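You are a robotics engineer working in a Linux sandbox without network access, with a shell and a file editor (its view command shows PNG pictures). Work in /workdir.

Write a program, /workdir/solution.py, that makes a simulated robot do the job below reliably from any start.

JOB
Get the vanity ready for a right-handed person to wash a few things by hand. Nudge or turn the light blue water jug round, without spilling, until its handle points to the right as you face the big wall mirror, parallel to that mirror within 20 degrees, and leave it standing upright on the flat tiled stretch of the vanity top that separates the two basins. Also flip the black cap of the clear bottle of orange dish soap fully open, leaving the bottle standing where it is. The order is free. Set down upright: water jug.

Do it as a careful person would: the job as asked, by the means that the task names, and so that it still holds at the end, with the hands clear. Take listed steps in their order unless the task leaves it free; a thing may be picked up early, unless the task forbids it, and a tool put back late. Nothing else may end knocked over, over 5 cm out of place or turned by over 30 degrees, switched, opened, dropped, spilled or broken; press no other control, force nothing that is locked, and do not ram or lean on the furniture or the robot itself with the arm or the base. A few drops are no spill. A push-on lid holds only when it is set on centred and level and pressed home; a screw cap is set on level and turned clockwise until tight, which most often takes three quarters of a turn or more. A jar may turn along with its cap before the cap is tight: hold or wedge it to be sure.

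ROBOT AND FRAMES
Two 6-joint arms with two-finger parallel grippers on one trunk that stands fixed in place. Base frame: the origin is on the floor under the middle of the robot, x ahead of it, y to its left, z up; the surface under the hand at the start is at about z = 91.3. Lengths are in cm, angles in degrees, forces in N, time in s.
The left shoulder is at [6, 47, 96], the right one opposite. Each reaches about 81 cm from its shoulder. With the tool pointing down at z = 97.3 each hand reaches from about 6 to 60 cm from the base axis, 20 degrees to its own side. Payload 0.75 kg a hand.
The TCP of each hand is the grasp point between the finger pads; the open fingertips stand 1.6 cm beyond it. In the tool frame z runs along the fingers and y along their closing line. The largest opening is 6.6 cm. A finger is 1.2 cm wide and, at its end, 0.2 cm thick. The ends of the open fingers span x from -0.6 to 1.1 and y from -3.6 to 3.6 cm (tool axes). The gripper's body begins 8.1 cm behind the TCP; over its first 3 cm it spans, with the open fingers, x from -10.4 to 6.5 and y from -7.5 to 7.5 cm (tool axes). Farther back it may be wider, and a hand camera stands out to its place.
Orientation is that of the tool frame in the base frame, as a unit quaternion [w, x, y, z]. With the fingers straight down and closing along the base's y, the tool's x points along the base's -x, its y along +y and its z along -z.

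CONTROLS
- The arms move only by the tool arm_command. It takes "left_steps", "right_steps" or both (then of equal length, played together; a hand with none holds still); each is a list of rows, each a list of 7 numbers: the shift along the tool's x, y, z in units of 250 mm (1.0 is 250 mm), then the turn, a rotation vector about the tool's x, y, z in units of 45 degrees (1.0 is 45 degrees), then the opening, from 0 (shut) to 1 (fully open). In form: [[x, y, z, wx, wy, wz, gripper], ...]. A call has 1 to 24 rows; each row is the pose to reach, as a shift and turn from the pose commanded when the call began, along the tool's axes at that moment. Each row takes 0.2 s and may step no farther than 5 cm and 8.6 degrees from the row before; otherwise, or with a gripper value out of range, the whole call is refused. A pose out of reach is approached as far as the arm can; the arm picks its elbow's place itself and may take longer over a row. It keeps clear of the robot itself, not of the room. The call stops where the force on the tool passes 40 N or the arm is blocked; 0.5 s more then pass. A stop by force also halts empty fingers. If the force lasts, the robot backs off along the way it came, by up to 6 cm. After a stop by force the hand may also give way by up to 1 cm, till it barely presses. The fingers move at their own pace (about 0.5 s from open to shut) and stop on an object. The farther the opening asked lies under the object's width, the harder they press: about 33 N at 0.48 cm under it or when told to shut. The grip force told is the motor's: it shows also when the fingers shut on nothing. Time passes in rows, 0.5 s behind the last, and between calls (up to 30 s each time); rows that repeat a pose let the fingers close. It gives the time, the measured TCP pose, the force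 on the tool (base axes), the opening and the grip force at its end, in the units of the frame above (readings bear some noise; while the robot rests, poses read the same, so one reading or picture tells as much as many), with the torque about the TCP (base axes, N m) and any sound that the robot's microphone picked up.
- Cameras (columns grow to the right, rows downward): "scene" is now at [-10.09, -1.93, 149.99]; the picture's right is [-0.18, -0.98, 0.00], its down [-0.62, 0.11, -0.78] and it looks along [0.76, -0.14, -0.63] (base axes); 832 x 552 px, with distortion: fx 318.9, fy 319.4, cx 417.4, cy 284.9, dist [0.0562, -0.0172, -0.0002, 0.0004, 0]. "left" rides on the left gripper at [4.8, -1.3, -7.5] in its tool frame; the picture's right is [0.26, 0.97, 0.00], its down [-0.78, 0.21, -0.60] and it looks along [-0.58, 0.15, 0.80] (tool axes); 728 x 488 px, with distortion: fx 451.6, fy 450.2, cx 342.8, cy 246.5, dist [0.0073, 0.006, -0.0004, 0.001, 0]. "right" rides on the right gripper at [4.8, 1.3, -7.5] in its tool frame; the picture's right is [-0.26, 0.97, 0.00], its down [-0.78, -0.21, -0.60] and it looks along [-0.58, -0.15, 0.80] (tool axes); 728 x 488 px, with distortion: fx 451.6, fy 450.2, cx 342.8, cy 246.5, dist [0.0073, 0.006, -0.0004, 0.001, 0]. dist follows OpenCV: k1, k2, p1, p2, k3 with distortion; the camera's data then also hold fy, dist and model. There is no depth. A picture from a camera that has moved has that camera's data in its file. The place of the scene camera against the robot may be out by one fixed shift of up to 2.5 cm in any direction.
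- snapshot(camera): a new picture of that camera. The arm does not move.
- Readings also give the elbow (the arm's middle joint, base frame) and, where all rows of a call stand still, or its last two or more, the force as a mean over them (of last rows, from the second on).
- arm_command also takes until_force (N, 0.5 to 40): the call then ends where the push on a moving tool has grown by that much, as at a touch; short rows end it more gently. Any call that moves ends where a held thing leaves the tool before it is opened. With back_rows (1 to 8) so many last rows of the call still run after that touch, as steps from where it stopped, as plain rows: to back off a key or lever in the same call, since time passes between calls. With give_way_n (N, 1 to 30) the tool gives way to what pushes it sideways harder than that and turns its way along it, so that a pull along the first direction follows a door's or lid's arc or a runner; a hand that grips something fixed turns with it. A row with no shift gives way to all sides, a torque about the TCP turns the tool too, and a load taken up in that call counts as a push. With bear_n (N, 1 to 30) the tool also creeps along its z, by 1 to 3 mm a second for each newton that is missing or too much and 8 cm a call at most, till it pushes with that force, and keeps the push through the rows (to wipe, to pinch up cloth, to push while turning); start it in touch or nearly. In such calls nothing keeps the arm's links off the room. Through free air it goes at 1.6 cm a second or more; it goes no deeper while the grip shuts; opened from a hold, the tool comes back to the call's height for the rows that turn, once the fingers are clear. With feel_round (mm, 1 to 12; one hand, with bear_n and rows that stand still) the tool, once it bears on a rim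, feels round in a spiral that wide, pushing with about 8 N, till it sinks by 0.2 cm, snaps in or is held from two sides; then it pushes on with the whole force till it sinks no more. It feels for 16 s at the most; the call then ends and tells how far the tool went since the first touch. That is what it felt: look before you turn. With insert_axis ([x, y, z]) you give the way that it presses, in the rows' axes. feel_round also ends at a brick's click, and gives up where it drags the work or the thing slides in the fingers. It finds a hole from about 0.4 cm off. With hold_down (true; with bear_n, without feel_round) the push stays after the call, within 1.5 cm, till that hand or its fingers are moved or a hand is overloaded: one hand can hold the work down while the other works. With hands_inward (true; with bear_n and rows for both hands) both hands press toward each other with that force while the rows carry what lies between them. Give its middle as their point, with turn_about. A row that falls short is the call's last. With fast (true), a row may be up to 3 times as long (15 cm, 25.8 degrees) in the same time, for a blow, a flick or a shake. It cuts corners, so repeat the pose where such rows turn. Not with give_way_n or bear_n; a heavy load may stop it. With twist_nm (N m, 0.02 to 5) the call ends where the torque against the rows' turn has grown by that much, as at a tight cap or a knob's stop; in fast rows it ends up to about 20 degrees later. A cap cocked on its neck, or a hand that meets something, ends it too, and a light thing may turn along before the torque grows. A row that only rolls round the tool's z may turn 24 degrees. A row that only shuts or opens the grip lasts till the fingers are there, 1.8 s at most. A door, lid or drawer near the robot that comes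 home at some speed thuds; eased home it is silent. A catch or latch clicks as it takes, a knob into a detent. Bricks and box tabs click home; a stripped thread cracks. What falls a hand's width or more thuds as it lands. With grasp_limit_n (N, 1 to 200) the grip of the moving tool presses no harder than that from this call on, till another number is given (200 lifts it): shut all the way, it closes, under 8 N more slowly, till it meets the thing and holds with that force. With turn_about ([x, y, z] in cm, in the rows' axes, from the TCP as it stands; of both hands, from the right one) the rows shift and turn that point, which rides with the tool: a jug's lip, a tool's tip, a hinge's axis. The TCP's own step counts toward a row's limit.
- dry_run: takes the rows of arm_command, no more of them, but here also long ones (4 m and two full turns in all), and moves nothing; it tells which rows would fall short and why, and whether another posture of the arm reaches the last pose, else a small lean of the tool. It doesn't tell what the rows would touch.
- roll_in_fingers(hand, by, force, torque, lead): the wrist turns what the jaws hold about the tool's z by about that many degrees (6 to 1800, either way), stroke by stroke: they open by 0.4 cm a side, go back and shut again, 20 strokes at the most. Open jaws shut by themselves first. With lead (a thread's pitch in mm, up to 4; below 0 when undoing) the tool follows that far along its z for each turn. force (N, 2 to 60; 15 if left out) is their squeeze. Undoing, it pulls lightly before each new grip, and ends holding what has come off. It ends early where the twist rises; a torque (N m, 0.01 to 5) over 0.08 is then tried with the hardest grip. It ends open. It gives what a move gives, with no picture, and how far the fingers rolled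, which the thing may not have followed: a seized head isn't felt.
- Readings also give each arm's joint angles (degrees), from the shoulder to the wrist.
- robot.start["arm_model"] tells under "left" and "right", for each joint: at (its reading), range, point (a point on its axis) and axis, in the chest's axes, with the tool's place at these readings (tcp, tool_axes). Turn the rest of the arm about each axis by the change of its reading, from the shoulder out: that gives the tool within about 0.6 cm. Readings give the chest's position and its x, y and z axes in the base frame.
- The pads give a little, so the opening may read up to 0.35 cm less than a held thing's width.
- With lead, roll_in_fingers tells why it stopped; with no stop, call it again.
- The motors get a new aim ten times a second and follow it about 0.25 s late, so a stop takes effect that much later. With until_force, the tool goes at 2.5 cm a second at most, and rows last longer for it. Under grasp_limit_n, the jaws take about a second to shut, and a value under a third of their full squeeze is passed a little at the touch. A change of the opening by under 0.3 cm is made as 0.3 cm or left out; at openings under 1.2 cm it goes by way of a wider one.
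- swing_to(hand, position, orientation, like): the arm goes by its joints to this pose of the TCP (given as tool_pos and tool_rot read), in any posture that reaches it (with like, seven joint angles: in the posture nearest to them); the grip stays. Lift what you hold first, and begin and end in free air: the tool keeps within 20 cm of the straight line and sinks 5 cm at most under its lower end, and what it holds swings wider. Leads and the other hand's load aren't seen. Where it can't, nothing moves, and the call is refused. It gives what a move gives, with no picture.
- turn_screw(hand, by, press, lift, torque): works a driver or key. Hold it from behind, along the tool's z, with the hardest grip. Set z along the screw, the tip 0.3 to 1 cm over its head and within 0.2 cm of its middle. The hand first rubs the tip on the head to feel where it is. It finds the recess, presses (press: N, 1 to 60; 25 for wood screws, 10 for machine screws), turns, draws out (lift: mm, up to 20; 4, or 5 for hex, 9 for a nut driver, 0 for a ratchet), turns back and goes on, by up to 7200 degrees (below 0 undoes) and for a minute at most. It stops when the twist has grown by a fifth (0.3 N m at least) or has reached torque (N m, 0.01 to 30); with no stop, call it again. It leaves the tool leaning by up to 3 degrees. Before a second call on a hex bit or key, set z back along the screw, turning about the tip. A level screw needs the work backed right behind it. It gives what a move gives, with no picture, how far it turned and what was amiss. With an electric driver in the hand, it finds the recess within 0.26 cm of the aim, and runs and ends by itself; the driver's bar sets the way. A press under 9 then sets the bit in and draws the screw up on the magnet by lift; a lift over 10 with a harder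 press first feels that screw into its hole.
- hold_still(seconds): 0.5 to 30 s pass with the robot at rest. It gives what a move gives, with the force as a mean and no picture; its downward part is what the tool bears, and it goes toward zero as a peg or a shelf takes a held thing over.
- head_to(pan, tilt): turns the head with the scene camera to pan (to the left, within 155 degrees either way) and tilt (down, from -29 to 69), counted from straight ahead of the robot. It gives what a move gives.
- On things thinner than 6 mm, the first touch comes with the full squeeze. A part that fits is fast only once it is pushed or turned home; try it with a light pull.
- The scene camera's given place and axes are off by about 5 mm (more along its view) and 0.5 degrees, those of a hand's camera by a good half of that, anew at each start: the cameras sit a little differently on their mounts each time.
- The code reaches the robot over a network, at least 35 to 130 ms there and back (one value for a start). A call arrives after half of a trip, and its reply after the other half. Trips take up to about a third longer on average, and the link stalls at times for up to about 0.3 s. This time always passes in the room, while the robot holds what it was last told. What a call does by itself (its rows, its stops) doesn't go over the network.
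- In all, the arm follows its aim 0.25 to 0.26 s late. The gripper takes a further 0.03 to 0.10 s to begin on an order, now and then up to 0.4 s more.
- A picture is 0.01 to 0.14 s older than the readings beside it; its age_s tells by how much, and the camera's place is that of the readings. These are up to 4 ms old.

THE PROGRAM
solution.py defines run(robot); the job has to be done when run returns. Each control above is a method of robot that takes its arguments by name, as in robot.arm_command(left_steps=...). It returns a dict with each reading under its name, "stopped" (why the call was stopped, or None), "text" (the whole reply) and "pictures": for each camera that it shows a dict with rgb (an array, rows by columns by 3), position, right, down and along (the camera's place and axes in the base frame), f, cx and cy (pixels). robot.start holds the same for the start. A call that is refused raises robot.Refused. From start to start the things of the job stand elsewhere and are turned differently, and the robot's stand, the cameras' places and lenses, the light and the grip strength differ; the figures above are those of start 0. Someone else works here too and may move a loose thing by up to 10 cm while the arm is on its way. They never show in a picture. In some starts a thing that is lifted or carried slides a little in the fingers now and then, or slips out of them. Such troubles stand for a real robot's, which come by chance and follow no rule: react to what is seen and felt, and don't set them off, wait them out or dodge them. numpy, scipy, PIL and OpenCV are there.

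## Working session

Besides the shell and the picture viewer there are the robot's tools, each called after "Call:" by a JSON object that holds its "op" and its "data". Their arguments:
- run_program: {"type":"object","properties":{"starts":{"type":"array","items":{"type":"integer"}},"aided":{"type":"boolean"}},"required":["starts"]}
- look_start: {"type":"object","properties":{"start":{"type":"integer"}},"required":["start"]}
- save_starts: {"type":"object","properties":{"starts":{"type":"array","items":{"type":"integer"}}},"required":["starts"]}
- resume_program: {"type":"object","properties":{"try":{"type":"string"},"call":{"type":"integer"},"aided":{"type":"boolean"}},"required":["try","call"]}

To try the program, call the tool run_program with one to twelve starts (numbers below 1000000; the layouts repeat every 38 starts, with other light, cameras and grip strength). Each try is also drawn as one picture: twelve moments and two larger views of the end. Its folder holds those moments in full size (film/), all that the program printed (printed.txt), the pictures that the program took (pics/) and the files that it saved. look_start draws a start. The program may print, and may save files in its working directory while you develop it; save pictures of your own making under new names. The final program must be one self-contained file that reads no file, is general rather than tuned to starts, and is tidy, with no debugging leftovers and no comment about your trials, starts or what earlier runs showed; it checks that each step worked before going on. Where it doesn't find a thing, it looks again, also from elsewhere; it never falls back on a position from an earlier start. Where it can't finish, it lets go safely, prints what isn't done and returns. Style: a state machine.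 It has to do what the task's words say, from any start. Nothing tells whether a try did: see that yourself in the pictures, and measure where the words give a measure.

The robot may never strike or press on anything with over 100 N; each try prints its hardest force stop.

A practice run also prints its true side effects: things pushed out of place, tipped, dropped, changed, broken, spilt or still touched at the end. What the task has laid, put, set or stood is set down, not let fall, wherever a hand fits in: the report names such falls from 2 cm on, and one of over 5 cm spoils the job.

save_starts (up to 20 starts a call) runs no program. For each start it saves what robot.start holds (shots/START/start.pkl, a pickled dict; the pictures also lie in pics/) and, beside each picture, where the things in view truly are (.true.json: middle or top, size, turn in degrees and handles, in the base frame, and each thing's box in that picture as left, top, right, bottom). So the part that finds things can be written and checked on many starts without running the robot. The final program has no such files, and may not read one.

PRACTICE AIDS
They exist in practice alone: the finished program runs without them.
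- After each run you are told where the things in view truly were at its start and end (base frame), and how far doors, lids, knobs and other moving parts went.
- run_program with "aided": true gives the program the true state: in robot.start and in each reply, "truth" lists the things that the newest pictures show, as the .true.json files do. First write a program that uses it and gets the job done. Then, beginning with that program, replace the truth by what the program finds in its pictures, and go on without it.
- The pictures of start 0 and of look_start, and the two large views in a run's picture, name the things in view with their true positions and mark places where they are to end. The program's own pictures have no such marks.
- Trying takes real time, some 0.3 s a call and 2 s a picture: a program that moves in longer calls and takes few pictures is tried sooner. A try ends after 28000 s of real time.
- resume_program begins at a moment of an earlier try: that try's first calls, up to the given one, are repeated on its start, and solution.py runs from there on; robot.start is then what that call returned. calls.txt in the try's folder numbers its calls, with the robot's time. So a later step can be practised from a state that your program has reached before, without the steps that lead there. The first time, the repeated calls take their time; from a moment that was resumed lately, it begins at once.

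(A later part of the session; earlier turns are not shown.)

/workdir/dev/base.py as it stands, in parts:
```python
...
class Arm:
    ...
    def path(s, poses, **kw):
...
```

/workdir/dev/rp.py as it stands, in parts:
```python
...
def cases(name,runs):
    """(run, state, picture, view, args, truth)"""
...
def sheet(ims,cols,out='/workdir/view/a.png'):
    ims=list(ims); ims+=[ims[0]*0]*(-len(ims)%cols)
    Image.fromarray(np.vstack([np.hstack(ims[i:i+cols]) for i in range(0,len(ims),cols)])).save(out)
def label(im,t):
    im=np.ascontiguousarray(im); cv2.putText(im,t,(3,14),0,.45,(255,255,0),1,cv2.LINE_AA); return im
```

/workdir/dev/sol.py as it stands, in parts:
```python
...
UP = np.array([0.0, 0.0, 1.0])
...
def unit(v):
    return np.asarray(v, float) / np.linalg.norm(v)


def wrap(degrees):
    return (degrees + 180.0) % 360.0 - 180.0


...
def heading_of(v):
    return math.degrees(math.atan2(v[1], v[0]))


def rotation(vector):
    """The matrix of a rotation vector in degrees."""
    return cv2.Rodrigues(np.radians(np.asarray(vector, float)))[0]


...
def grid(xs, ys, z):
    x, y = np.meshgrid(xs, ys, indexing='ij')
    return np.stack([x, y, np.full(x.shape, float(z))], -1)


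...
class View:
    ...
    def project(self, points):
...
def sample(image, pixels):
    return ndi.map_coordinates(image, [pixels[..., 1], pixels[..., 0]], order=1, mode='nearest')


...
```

View /workdir/view/a.png

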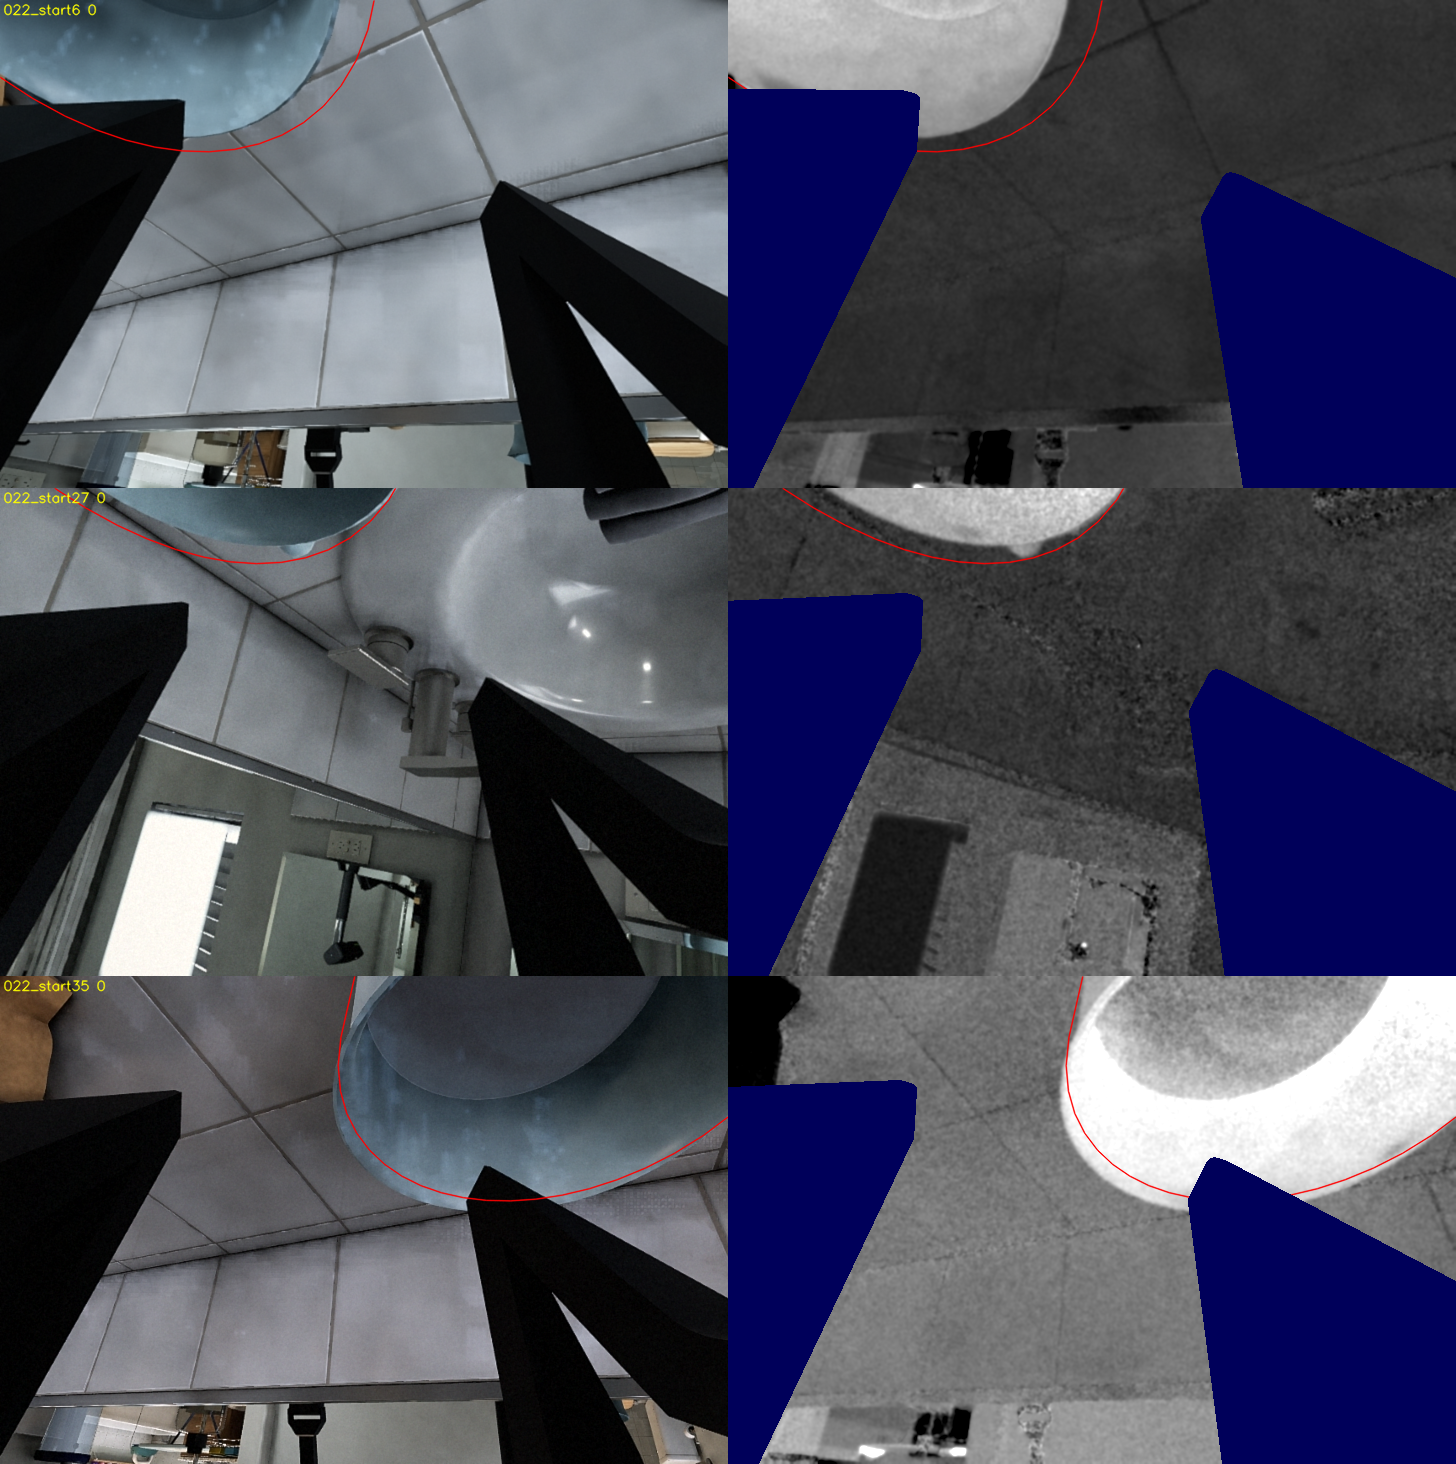

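```bash
cd /workdir/dev; cat > fs.py <<'E'
from rp import *
rows=[]
for f in sorted(glob.glob('/workdir/runs/02[12]*/log.pkl')):
    for st,n,rep in pickle.load(open(f,'rb')):
        if n=='arm_command':
            for s in('left','right'):
                if s+'_wrist_force' in rep:
                    j=rep[s+'_joint angles']; rows.append((np.linalg.norm(rep[s+'_wrist_force']),j[3],j[5],s,st,f.split('/')[3]))
rows.sort(reverse=True)
seen=set()
for r in rows[:150]:
    if r[3:] not in seen: seen.add(r[3:]); print(['%.0f'%x for x in r[:3]],r[3:])
a=np.array([r[:3] for r in rows])
for lo in range(20,100,5):
    m=(a[:,1]>=lo)&(a[:,1]<lo+5)
    if m.any(): print(lo,m.sum(),a[m,0].max().round(),np.median(a[m,0]).round())
E
python3 fs.py; for s in 16 26 21 35; do echo == $s; grep -v "^   find_cap\|place" ../runs/022_start$s/full.txt | cut -c1-130 | sed -n 1,60p | grep -v "moved"; done | head -150
```

```text
['34', '47', '92'] ('left', 'grip_jug', '022_start27')
['32', '52', '75'] ('left', 'grip_jug', '022_start21')
['32', '38', '83'] ('left', 'find_jug', '022_start21')
['32', '48', '94'] ('left', 'turn_jug', '022_start26')
['31', '41', '82'] ('left', 'find_jug', '022_start27')
['31', '44', '88'] ('right', 'check_lid', '022_start26')
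['29', '44', '91'] ('left', 'turn_jug', '022_start27')
['29', '48', '102'] ('left', 'grip_jug', '022_start26')
['29', '43', '112'] ('left', 'turn_jug', '022_start16')
['29', '47', '96'] ('left', 'turn_jug', '022_start35')
['29', '46', '84'] ('left', 'grip_jug', '022_start6')
['29', '48', '92'] ('right', 'check_lid', '021_start14')
['28', '52', '113'] ('left', 'turn_jug', '022_start21')
['28', '44', '89'] ('left', 'grip_jug', '022_start35')
['28', '54', '96'] ('left', 'grip_jug', '022_start16')
['28', '37', '86'] ('left', 'find_jug', '022_start6')
['25', '56', '80'] ('right', 'check_lid', '022_start21')
['25', '43', '80'] ('left', 'find_jug', '022_start16')
['22', '43', '82'] ('left', 'find_jug', '022_start35')
['22', '69', '94'] ('right', 'check_lid', '022_start35')
['21', '70', '89'] ('right', 'check_lid', '022_start6')
['20', '77', '86'] ('right', 'check_lid', '022_start16')
['20', '73', '42'] ('right', 'find_bottle', '022_start26')
['20', '75', '82'] ('right', 'check_lid', '021_start0')
['20', '73', '79'] ('right', 'check_lid', '021_start23')
['19', '69', '43'] ('right', 'find_bottle', '022_start21')
['19', '89', '47'] ('right', 'push_lid', '022_start26')
['19', '78', '59'] ('right', 'find_tab', '021_start0')
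['19', '90', '33'] ('right', 'push_lid', '022_start21')
['19', '67', '94'] ('left', 'find_jug', '022_start26')
['18', '78', '84'] ('right', 'check_lid', '022_start27')
['18', '93', '52'] ('right', 'push_lid', '021_start14')
['18', '63', '79'] ('right', 'check_lid', '021_start37')
['18', '107', '38'] ('right', 'pry_lid', '022_start26')
['18', '106', '42'] ('right', 'pry_lid', '021_start14')
['18', '102', '36'] ('right', 'push_lid', '021_start0')
['18', '89', '52'] ('right', 'find_tab', '022_start16')
['18', '102', '55'] ('right', 'push_lid', '022_start35')
['18', '103', '39'] ('right', 'push_lid', '022_start16')
['18', '106', '29'] ('right', 'pry_lid', '022_start21')
['17', '121', '29'] ('right', 'pry_lid', '021_start0')
['17', '104', '46'] ('right', 'push_lid', '022_start6')
['17', '70', '54'] ('right', 'find_tab', '021_start37')
['17', '87', '107'] ('left', 'inspect_jug', '022_start21')
['17', '118', '39'] ('right', 'pry_lid', '022_start6')
['17', '93', '32'] ('right', 'push_lid', '021_start37')
['17', '97', '33'] ('right', 'push_lid', '021_start23')
['17', '87', '54'] ('right', 'find_tab', '022_start27')
['17', '89', '40'] ('right', 'find_bottle', '022_start35')
['17', '120', '37'] ('right', 'pry_lid', '022_start16')
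['17', '108', '31'] ('right', 'pry_lid', '021_start37')
['17', '114', '30'] ('right', 'pry_lid', '021_start23')
35 7 32.0 19.0
40 37 31.0 22.0
45 67 34.0 20.0
50 12 32.0 22.0
55 6 29.0 25.0
60 6 19.0 17.0
65 12 25.0 19.0
70 13 21.0 19.0
75 14 20.0 16.0
80 10 18.0 11.0
85 28 20.0 16.0
90 461 19.0 1.0
95 17 17.0 9.0
== 16
find_jug t=0 call 0
   find_jug [ 52.56  15.05 106.26  -0.39   0.05] share 0.90  | J[52.2, 19.4, 98.3] y89.0 t0 B[57.8, -31.2, 100.8] y-62.0 t0 L-0.0
inspect_jug t=8 call 3
   find_jug [ 52.46  15.56 107.36  -2.24   0.21] share 0.94  | J[52.2, 19.4, 98.3] y89.0 t0 B[57.8, -31.2, 100.8] y-62.0 t0 L-0.0
   find_jug [ 52.69  15.06 106.17  -0.1    0.2 ] share 0.79  | J[52.2, 19.4, 98.3] y89.0 t0 B[57.8, -31.2, 100.8] y-62.0 t0 L-0.0
   bearing plain 0.75 at 92
   bearing plain 0.34 at 92
The handle is 178 degrees off, with 10 cm of room round the jug
grip_jug t=8 call 5
   stroke turn 89 slide [-12.02  -3.3 ] lean 12 hold 70 side 90
   find_jug [ 51.94  17.12 106.08  -2.71  -2.42] share 0.96  | J[52.2, 19.4, 98.3] y89.0 t0 B[57.8, -31.2, 100.8] y-62.0 t0 L-0.0
   grip 0 -> 0.59 at [ 47.19  18.31 104.58]
   force 28
turn_jug t=18 call 9
   force 29
inspect_jug t=40 call 15
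   find_jug [ 41.57  12.78 107.35  -1.33  -0.52] share 0.97  | J[38.9, 14.5, 98.3] y176.0 t0 B[57.8, -31.2, 100.8] y-62.0 t0 L-0.0
   find_jug [ 41.86  12.51 105.9   -0.2    0.11] share 0.83  | J[38.9, 14.5, 98.3] y176.0 t0 B[57.8, -31.2, 100.8] y-62.0 t0 L-0.0
   bearing plain 0.58 at -178
   bearing plain 0.10 at 174
The handle is 88 degrees off, with 10 cm of room round the jug
grip_jug t=40 call 17
   stroke turn 88 slide [ 0.2  -0.14] lean 0 hold -90 side 90
   find_jug [ 41.89  13.87 105.85  -1.67  -1.63] share 0.99  | J[38.9, 14.5, 98.3] y176.0 t0 B[57.8, -31.2, 100.8] y-62.0 t0 L-0.0
   grip 0 -> 0.29 at [ 41.36  18.87 104.54]
   force 28
turn_jug t=48 call 21
   force 29
inspect_jug t=63 call 25
   find_jug [ 42.44  11.7  107.24  -1.75  -0.71] share 0.98  | J[41.7, 11.0, 98.3] y-96.0 t0 B[57.8, -31.2, 100.8] y-62.0 t0 L-0.0
   find_jug [ 42.7   11.37 105.79  -0.29   0.13] share 0.77  | J[41.7, 11.0, 98.3] y-96.0 t0 B[57.8, -31.2, 100.8] y-62.0 t0 L-0.0
   bearing plain -0.00 at -94
   bearing plain 0.61 at -92
The handle is 2 degrees off, with 10 cm of room round the jug
find_bottle t=72 call 29
   find_bottle [ 58.5 -32.5 110.3]
find_tab t=78 call 32
   find_hinge None
   find_hinge None
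   find_hinge 26.0
pry_lid t=86 call 38
check_lid t=115 call 49
The lid stands at 94 degrees
push_lid t=117 call 51
check_lid t=143 call 63
The lid stands at 151 degrees
review t=159 call 67
   find_jug [ 42.62  11.3  105.88  -0.24  -0.08] share 0.80  | J[41.7, 11.0, 98.3] y-96.0 t0 B[57.8, -31.2, 100.8] y-62.0 t0 L150.
   bearing plain 0.60 at -94
   find_bottle [ 58.5 -33.  110.3]
Done: turning the jug
Done: opening the cap
end t=159
== 26
find_jug t=0 call 0
   find_jug [ 46.19   7.1  106.3   -0.16   0.35] share 0.67  | J[45.1, 11.1, 98.3] y87.0 t0 B[62.8, -31.2, 100.8] y-62.0 t0 L-0.0
inspect_jug t=11 call 3
   find_jug [ 44.57   8.14 106.61  -1.14   0.96] share 0.95  | J[45.1, 11.1, 98.3] y87.0 t0 B[62.8, -31.2, 100.8] y-62.0 t0 L-0.0
   find_jug [ 46.16   7.02 106.3   -0.23   0.25] share 0.67  | J[45.1, 11.1, 98.3] y87.0 t0 B[62.8, -31.2, 100.8] y-62.0 t0 L-0.0
   bearing plain 0.72 at 84
   bearing plain 0.30 at 86
The handle is -174 degrees off, with 10 cm of room round the jug
grip_jug t=11 call 5
   stroke turn -87 slide [-4.05  3.84] lean 0 hold 70 side 90
   find_jug [ 44.31   8.28 106.07  -2.01  -1.45] share 0.77  | J[45.1, 11.1, 98.3] y87.0 t0 B[62.8, -31.2, 100.8] y-62.0 t0 L-0.0
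   grip 0 -> 0.57 at [ 39.58  10.34 105.01]
turn_jug t=20 call 9
inspect_jug t=34 call 14
   find_jug [ 41.24  11.43 106.65  -0.54   0.32] share 0.96  | J[43.9, 12.5, 98.3] y7.0 t0 B[62.8, -31.2, 100.8] y-62.0 t0 L-0.0
   find_jug [ 43.01  10.56 106.08   0.16   0.24] share 0.74  | J[43.9, 12.5, 98.3] y7.0 t0 B[62.8, -31.2, 100.8] y-62.0 t0 L-0.0
   bearing plain 0.53 at 4
   bearing plain 0.00 at 44
The handle is -94 degrees off, with 10 cm of room round the jug
grip_jug t=34 call 16
   stroke turn -94 slide [-0.14  0.8 ] lean 0 hold 130 side -90
   find_jug [ 41.07  11.41 106.01  -1.77   0.66] share 0.75  | J[43.9, 12.5, 98.3] y7.0 t0 B[62.8, -31.2, 100.8] y-62.0 t0 L-0.0
   grip 0 -> 0.27 at [ 37.5   15.14 104.58]
   force 25
turn_jug t=49 call 21
   force 32
inspect_jug t=66 call 26
   find_jug [ 42.54  11.87 106.65  -0.55   0.34] share 0.95  | J[43.3, 10.5, 98.3] y-83.0 t0 B[62.8, -31.2, 100.8] y-62.0 t0 L-0.0
   find_jug [ 44.36  11.02 106.17  -0.14   0.27] share 0.64  | J[43.3, 10.5, 98.3] y-83.0 t0 B[62.8, -31.2, 100.8] y-62.0 t0 L-0.0
   bearing plain 0.35 at -86
   bearing plain 0.64 at -80
The handle is -10 degrees off, with 10 cm of room round the jug
grip_jug t=66 call 28
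   stroke turn -10 slide [-0.1   0.81] lean 0 hold -90 side 90
   find_jug [ 42.3   11.95 105.94  -1.74   0.25] share 0.80  | J[43.3, 10.5, 98.3] y-83.0 t0 B[62.8, -31.2, 100.8] y-62.0 t0 L-0.0
   grip 0 -> 0.26 at [ 37.38  10.71 104.14]
   force 29
turn_jug t=76 call 32
inspect_jug t=87 call 36
   find_jug [ 41.61  12.94 106.6   -0.07   0.29] share 0.97  | J[41.9, 11.3, 98.3] y-89.0 t0 B[62.8, -31.2, 100.8] y-62.0 t0 L-0.0
   find_jug [ 43.15  11.9  106.22  -0.18   0.21] share 0.71  | J[41.9, 11.3, 98.3] y-89.0 t0 B[62.8, -31.2, 100.8] y-62.0 t0 L-0.0
   bearing plain 0.33 at -92
   bearing plain 0.69 at -86
The handle is -4 degrees off, with 10 cm of room round the jug
find_bottle t=94 call 40
   find_bottle [ 64.5 -33.  110.3]
find_tab t=100 call 43
   find_hinge 27.0
pry_lid t=103 call 45
check_lid t=130 call 57
The lid stands at 88 degrees
   force 29
push_lid t=133 call 59
check_lid t=154 call 66
The lid stands at 151 degrees
   force 31
review t=170 call 70
   find_jug [ 43.12  11.86 106.26  -0.27   0.24] share 0.66  | J[41.9, 11.3, 98.3] y-89.0 t0 B[62.8, -31.2, 100.8] y-62.0 t0 L150.
   bearing plain 0.70 at -88
   find_bottle [ 64.5 -33.  110.3]
== 21
find_jug t=0 call 0
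   find_jug [ 50.89  12.98 106.72   0.08   0.45] share 0.81  | J[48.9, 15.2, 98.3] y129.0 t0 B[62.8, -26.2, 100.8] y-62.0 t0 L-0.0
   force 32
inspect_jug t=8 call 3
   find_jug [ 50.33  14.68 105.82   0.71   1.72] share 0.94  | J[48.9, 15.2, 98.3] y129.0 t0 B[62.8, -26.2, 100.8] y-62.0 t0 L-0.0
   find_jug [ 50.98  12.99 106.64   0.31   0.43] share 0.81  | J[48.9, 15.2, 98.3] y129.0 t0 B[62.8, -26.2, 100.8] y-62.0 t0 L-0.0
   bearing plain 0.75 at 126
   bearing plain 0.50 at 124
The handle is 144 degrees off, with 9 cm of room round the jug
grip_jug t=8 call 5
   stroke turn 144 slide [-5.29  2.69] lean 24 hold -90 side -90
   find_jug [ 50.55  14.   105.12  -0.62  -0.07] share 0.55  | J[48.9, 15.2, 98.3] y129.0 t0 B[62.8, -26.2, 100.8] y-62.0 t0 L-0.0
   grip 0 -> 0.34 at [ 55.04  16.21 103.38]
   force 32
turn_jug t=19 call 9
   force 28
inspect_jug t=45 call 15
   find_jug [ 45.06  18.07 105.81   0.33   0.68] share 0.95  | J[45.1, 14.6, 98.3] y-88.0 t0 B[62.8, -26.2, 100.8] y-62.0 t0 L-0.0
   find_jug [ 45.64  16.55 106.63  -0.09   0.36] share 0.68  | J[45.1, 14.6, 98.3] y-88.0 t0 B[62.8, -26.2, 100.8] y-62.0 t0 L-0.0
   bearing plain 0.37 at -90
   bearing plain 0.55 at -84
The handle is -6 degrees off, with 10 cm of room round the jug
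find_bottle t=53 call 19
   find_bottle [ 64.  -27.  110.3]
find_tab t=59 call 22
   find_hinge 25.0
pry_lid t=61 call 24
check_lid t=88 call 35
The lid stands at 49 degrees
   force 25
push_lid t=91 call 37
check_lid t=114 call 47
The lid stands at 157 degrees
review t=130 call 51
```

```bash
cd /workdir/dev; cat > th.py <<'E'
from rp import *
runs=sorted(os.path.basename(p) for p in glob.glob('/workdir/runs/02[0-9]*'))
ims=[]
for r,st,cam,pic,v,args,T in cases('find_hinge',runs):
    cap=args[0]
    headings = np.arange(-180.0, 180.0)
    lines = grid(np.linspace(-1.36, -1.08, 10), np.outer((-1, 1), (0.28, 0.41, 0.54)).ravel(), 0.6)
    pixels = v.project(np.array([lines @ rotation(h * UP).T for h in headings]) + cap)
    inner, edge, outer = sample(v.light, pixels).mean(1).reshape(-1, 2, 3).T
    gloss = ndi.maximum_filter1d(edge - np.maximum(inner, outer), 3, mode='wrap')
    sc=np.sqrt(np.clip(gloss + 0.02, 0, 0.4).prod(0))
    d=cap-v.position; k=sc.argmax()
    far=np.abs(wrap(headings-28))>12
    print(r,'view head %.0f elev %.0f dist %.1f'%(heading_of(d),np.degrees(np.arcsin(-unit(d)[2])),np.linalg.norm(d)),'best %.0f %.3f'%(headings[k],sc[k]),'true %.3f false %.3f'%(sc[~far].max(),sc[far].max()),gloss[:,k], 'px',v.project(cap).round())
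    c=v.project(cap+0.3*UP).round().astype(int); im=(255*(pic['rgb']/255.)**.45).astype('uint8')[max(c[1]-64,0):,max(c[0]-64,0):][:128,:128]
    ims.append(label(cv2.resize(im,(256,256),interpolation=cv2.INTER_CUBIC),r[4:]+' %.0f %.2f'%(heading_of(d),sc[k])))
sheet(ims,6)
E
python3 th.py
```

```text
021_start0 view head 60 elev 60 dist 13.2 best -76 0.060 true 0.025 false 0.060 [0.12 0.01] px [351. 252.]
021_start0 view head 75 elev 58 dist 13.8 best 97 0.057 true 0.014 false 0.057 [0.04 0.03] px [343. 245.]
021_start0 view head 48 elev 58 dist 13.3 best 26 0.265 true 0.265 false 0.038 [0.16 0.43] px [332. 247.]
021_start14 view head 49 elev 56 dist 13.6 best 29 0.276 true 0.276 false 0.030 [0.2  0.33] px [322. 237.]
021_start23 view head 60 elev 60 dist 13.2 best 28 0.111 true 0.111 false 0.069 [0.01 0.4 ] px [360. 253.]
021_start37 view head 63 elev 58 dist 13.4 best 39 0.087 true 0.087 false 0.086 [0.07 0.06] px [322. 250.]
021_start37 view head 73 elev 59 dist 13.8 best 26 0.063 true 0.063 false 0.048 [0.05 0.03] px [346. 252.]
021_start37 view head 46 elev 56 dist 12.4 best 26 0.095 true 0.095 false 0.048 [0.18 0.02] px [321. 234.]
022_start16 view head 55 elev 58 dist 13.4 best 28 0.088 true 0.088 false 0.036 [0.01 0.27] px [330. 248.]
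022_start16 view head 67 elev 59 dist 13.7 best 72 0.042 true 0.041 false 0.042 [0.03 0.01] px [348. 246.]
022_start16 view head 39 elev 57 dist 13.0 best 26 0.215 true 0.215 false 0.037 [0.12 0.3 ] px [332. 237.]
022_start21 view head 53 elev 61 dist 13.6 best 25 0.343 true 0.343 false 0.083 [0.27 0.48] px [357. 255.]
022_start26 view head 50 elev 59 dist 13.2 best 27 0.245 true 0.245 false 0.103 [0.13 0.48] px [347. 247.]
022_start27 view head 59 elev 59 dist 13.8 best 25 0.076 true 0.076 false 0.040 [0.02 0.14] px [331. 258.]
022_start27 view head 70 elev 60 dist 14.2 best 25 0.136 true 0.136 false 0.071 [0.08 0.17] px [348. 254.]
022_start35 view head 48 elev 59 dist 13.6 best 29 0.155 true 0.155 false 0.050 [0.04 0.5 ] px [338. 251.]
022_start6 view head 57 elev 58 dist 13.7 best 29 0.187 true 0.187 false 0.034 [0.07 0.35] px [331. 248.]
```

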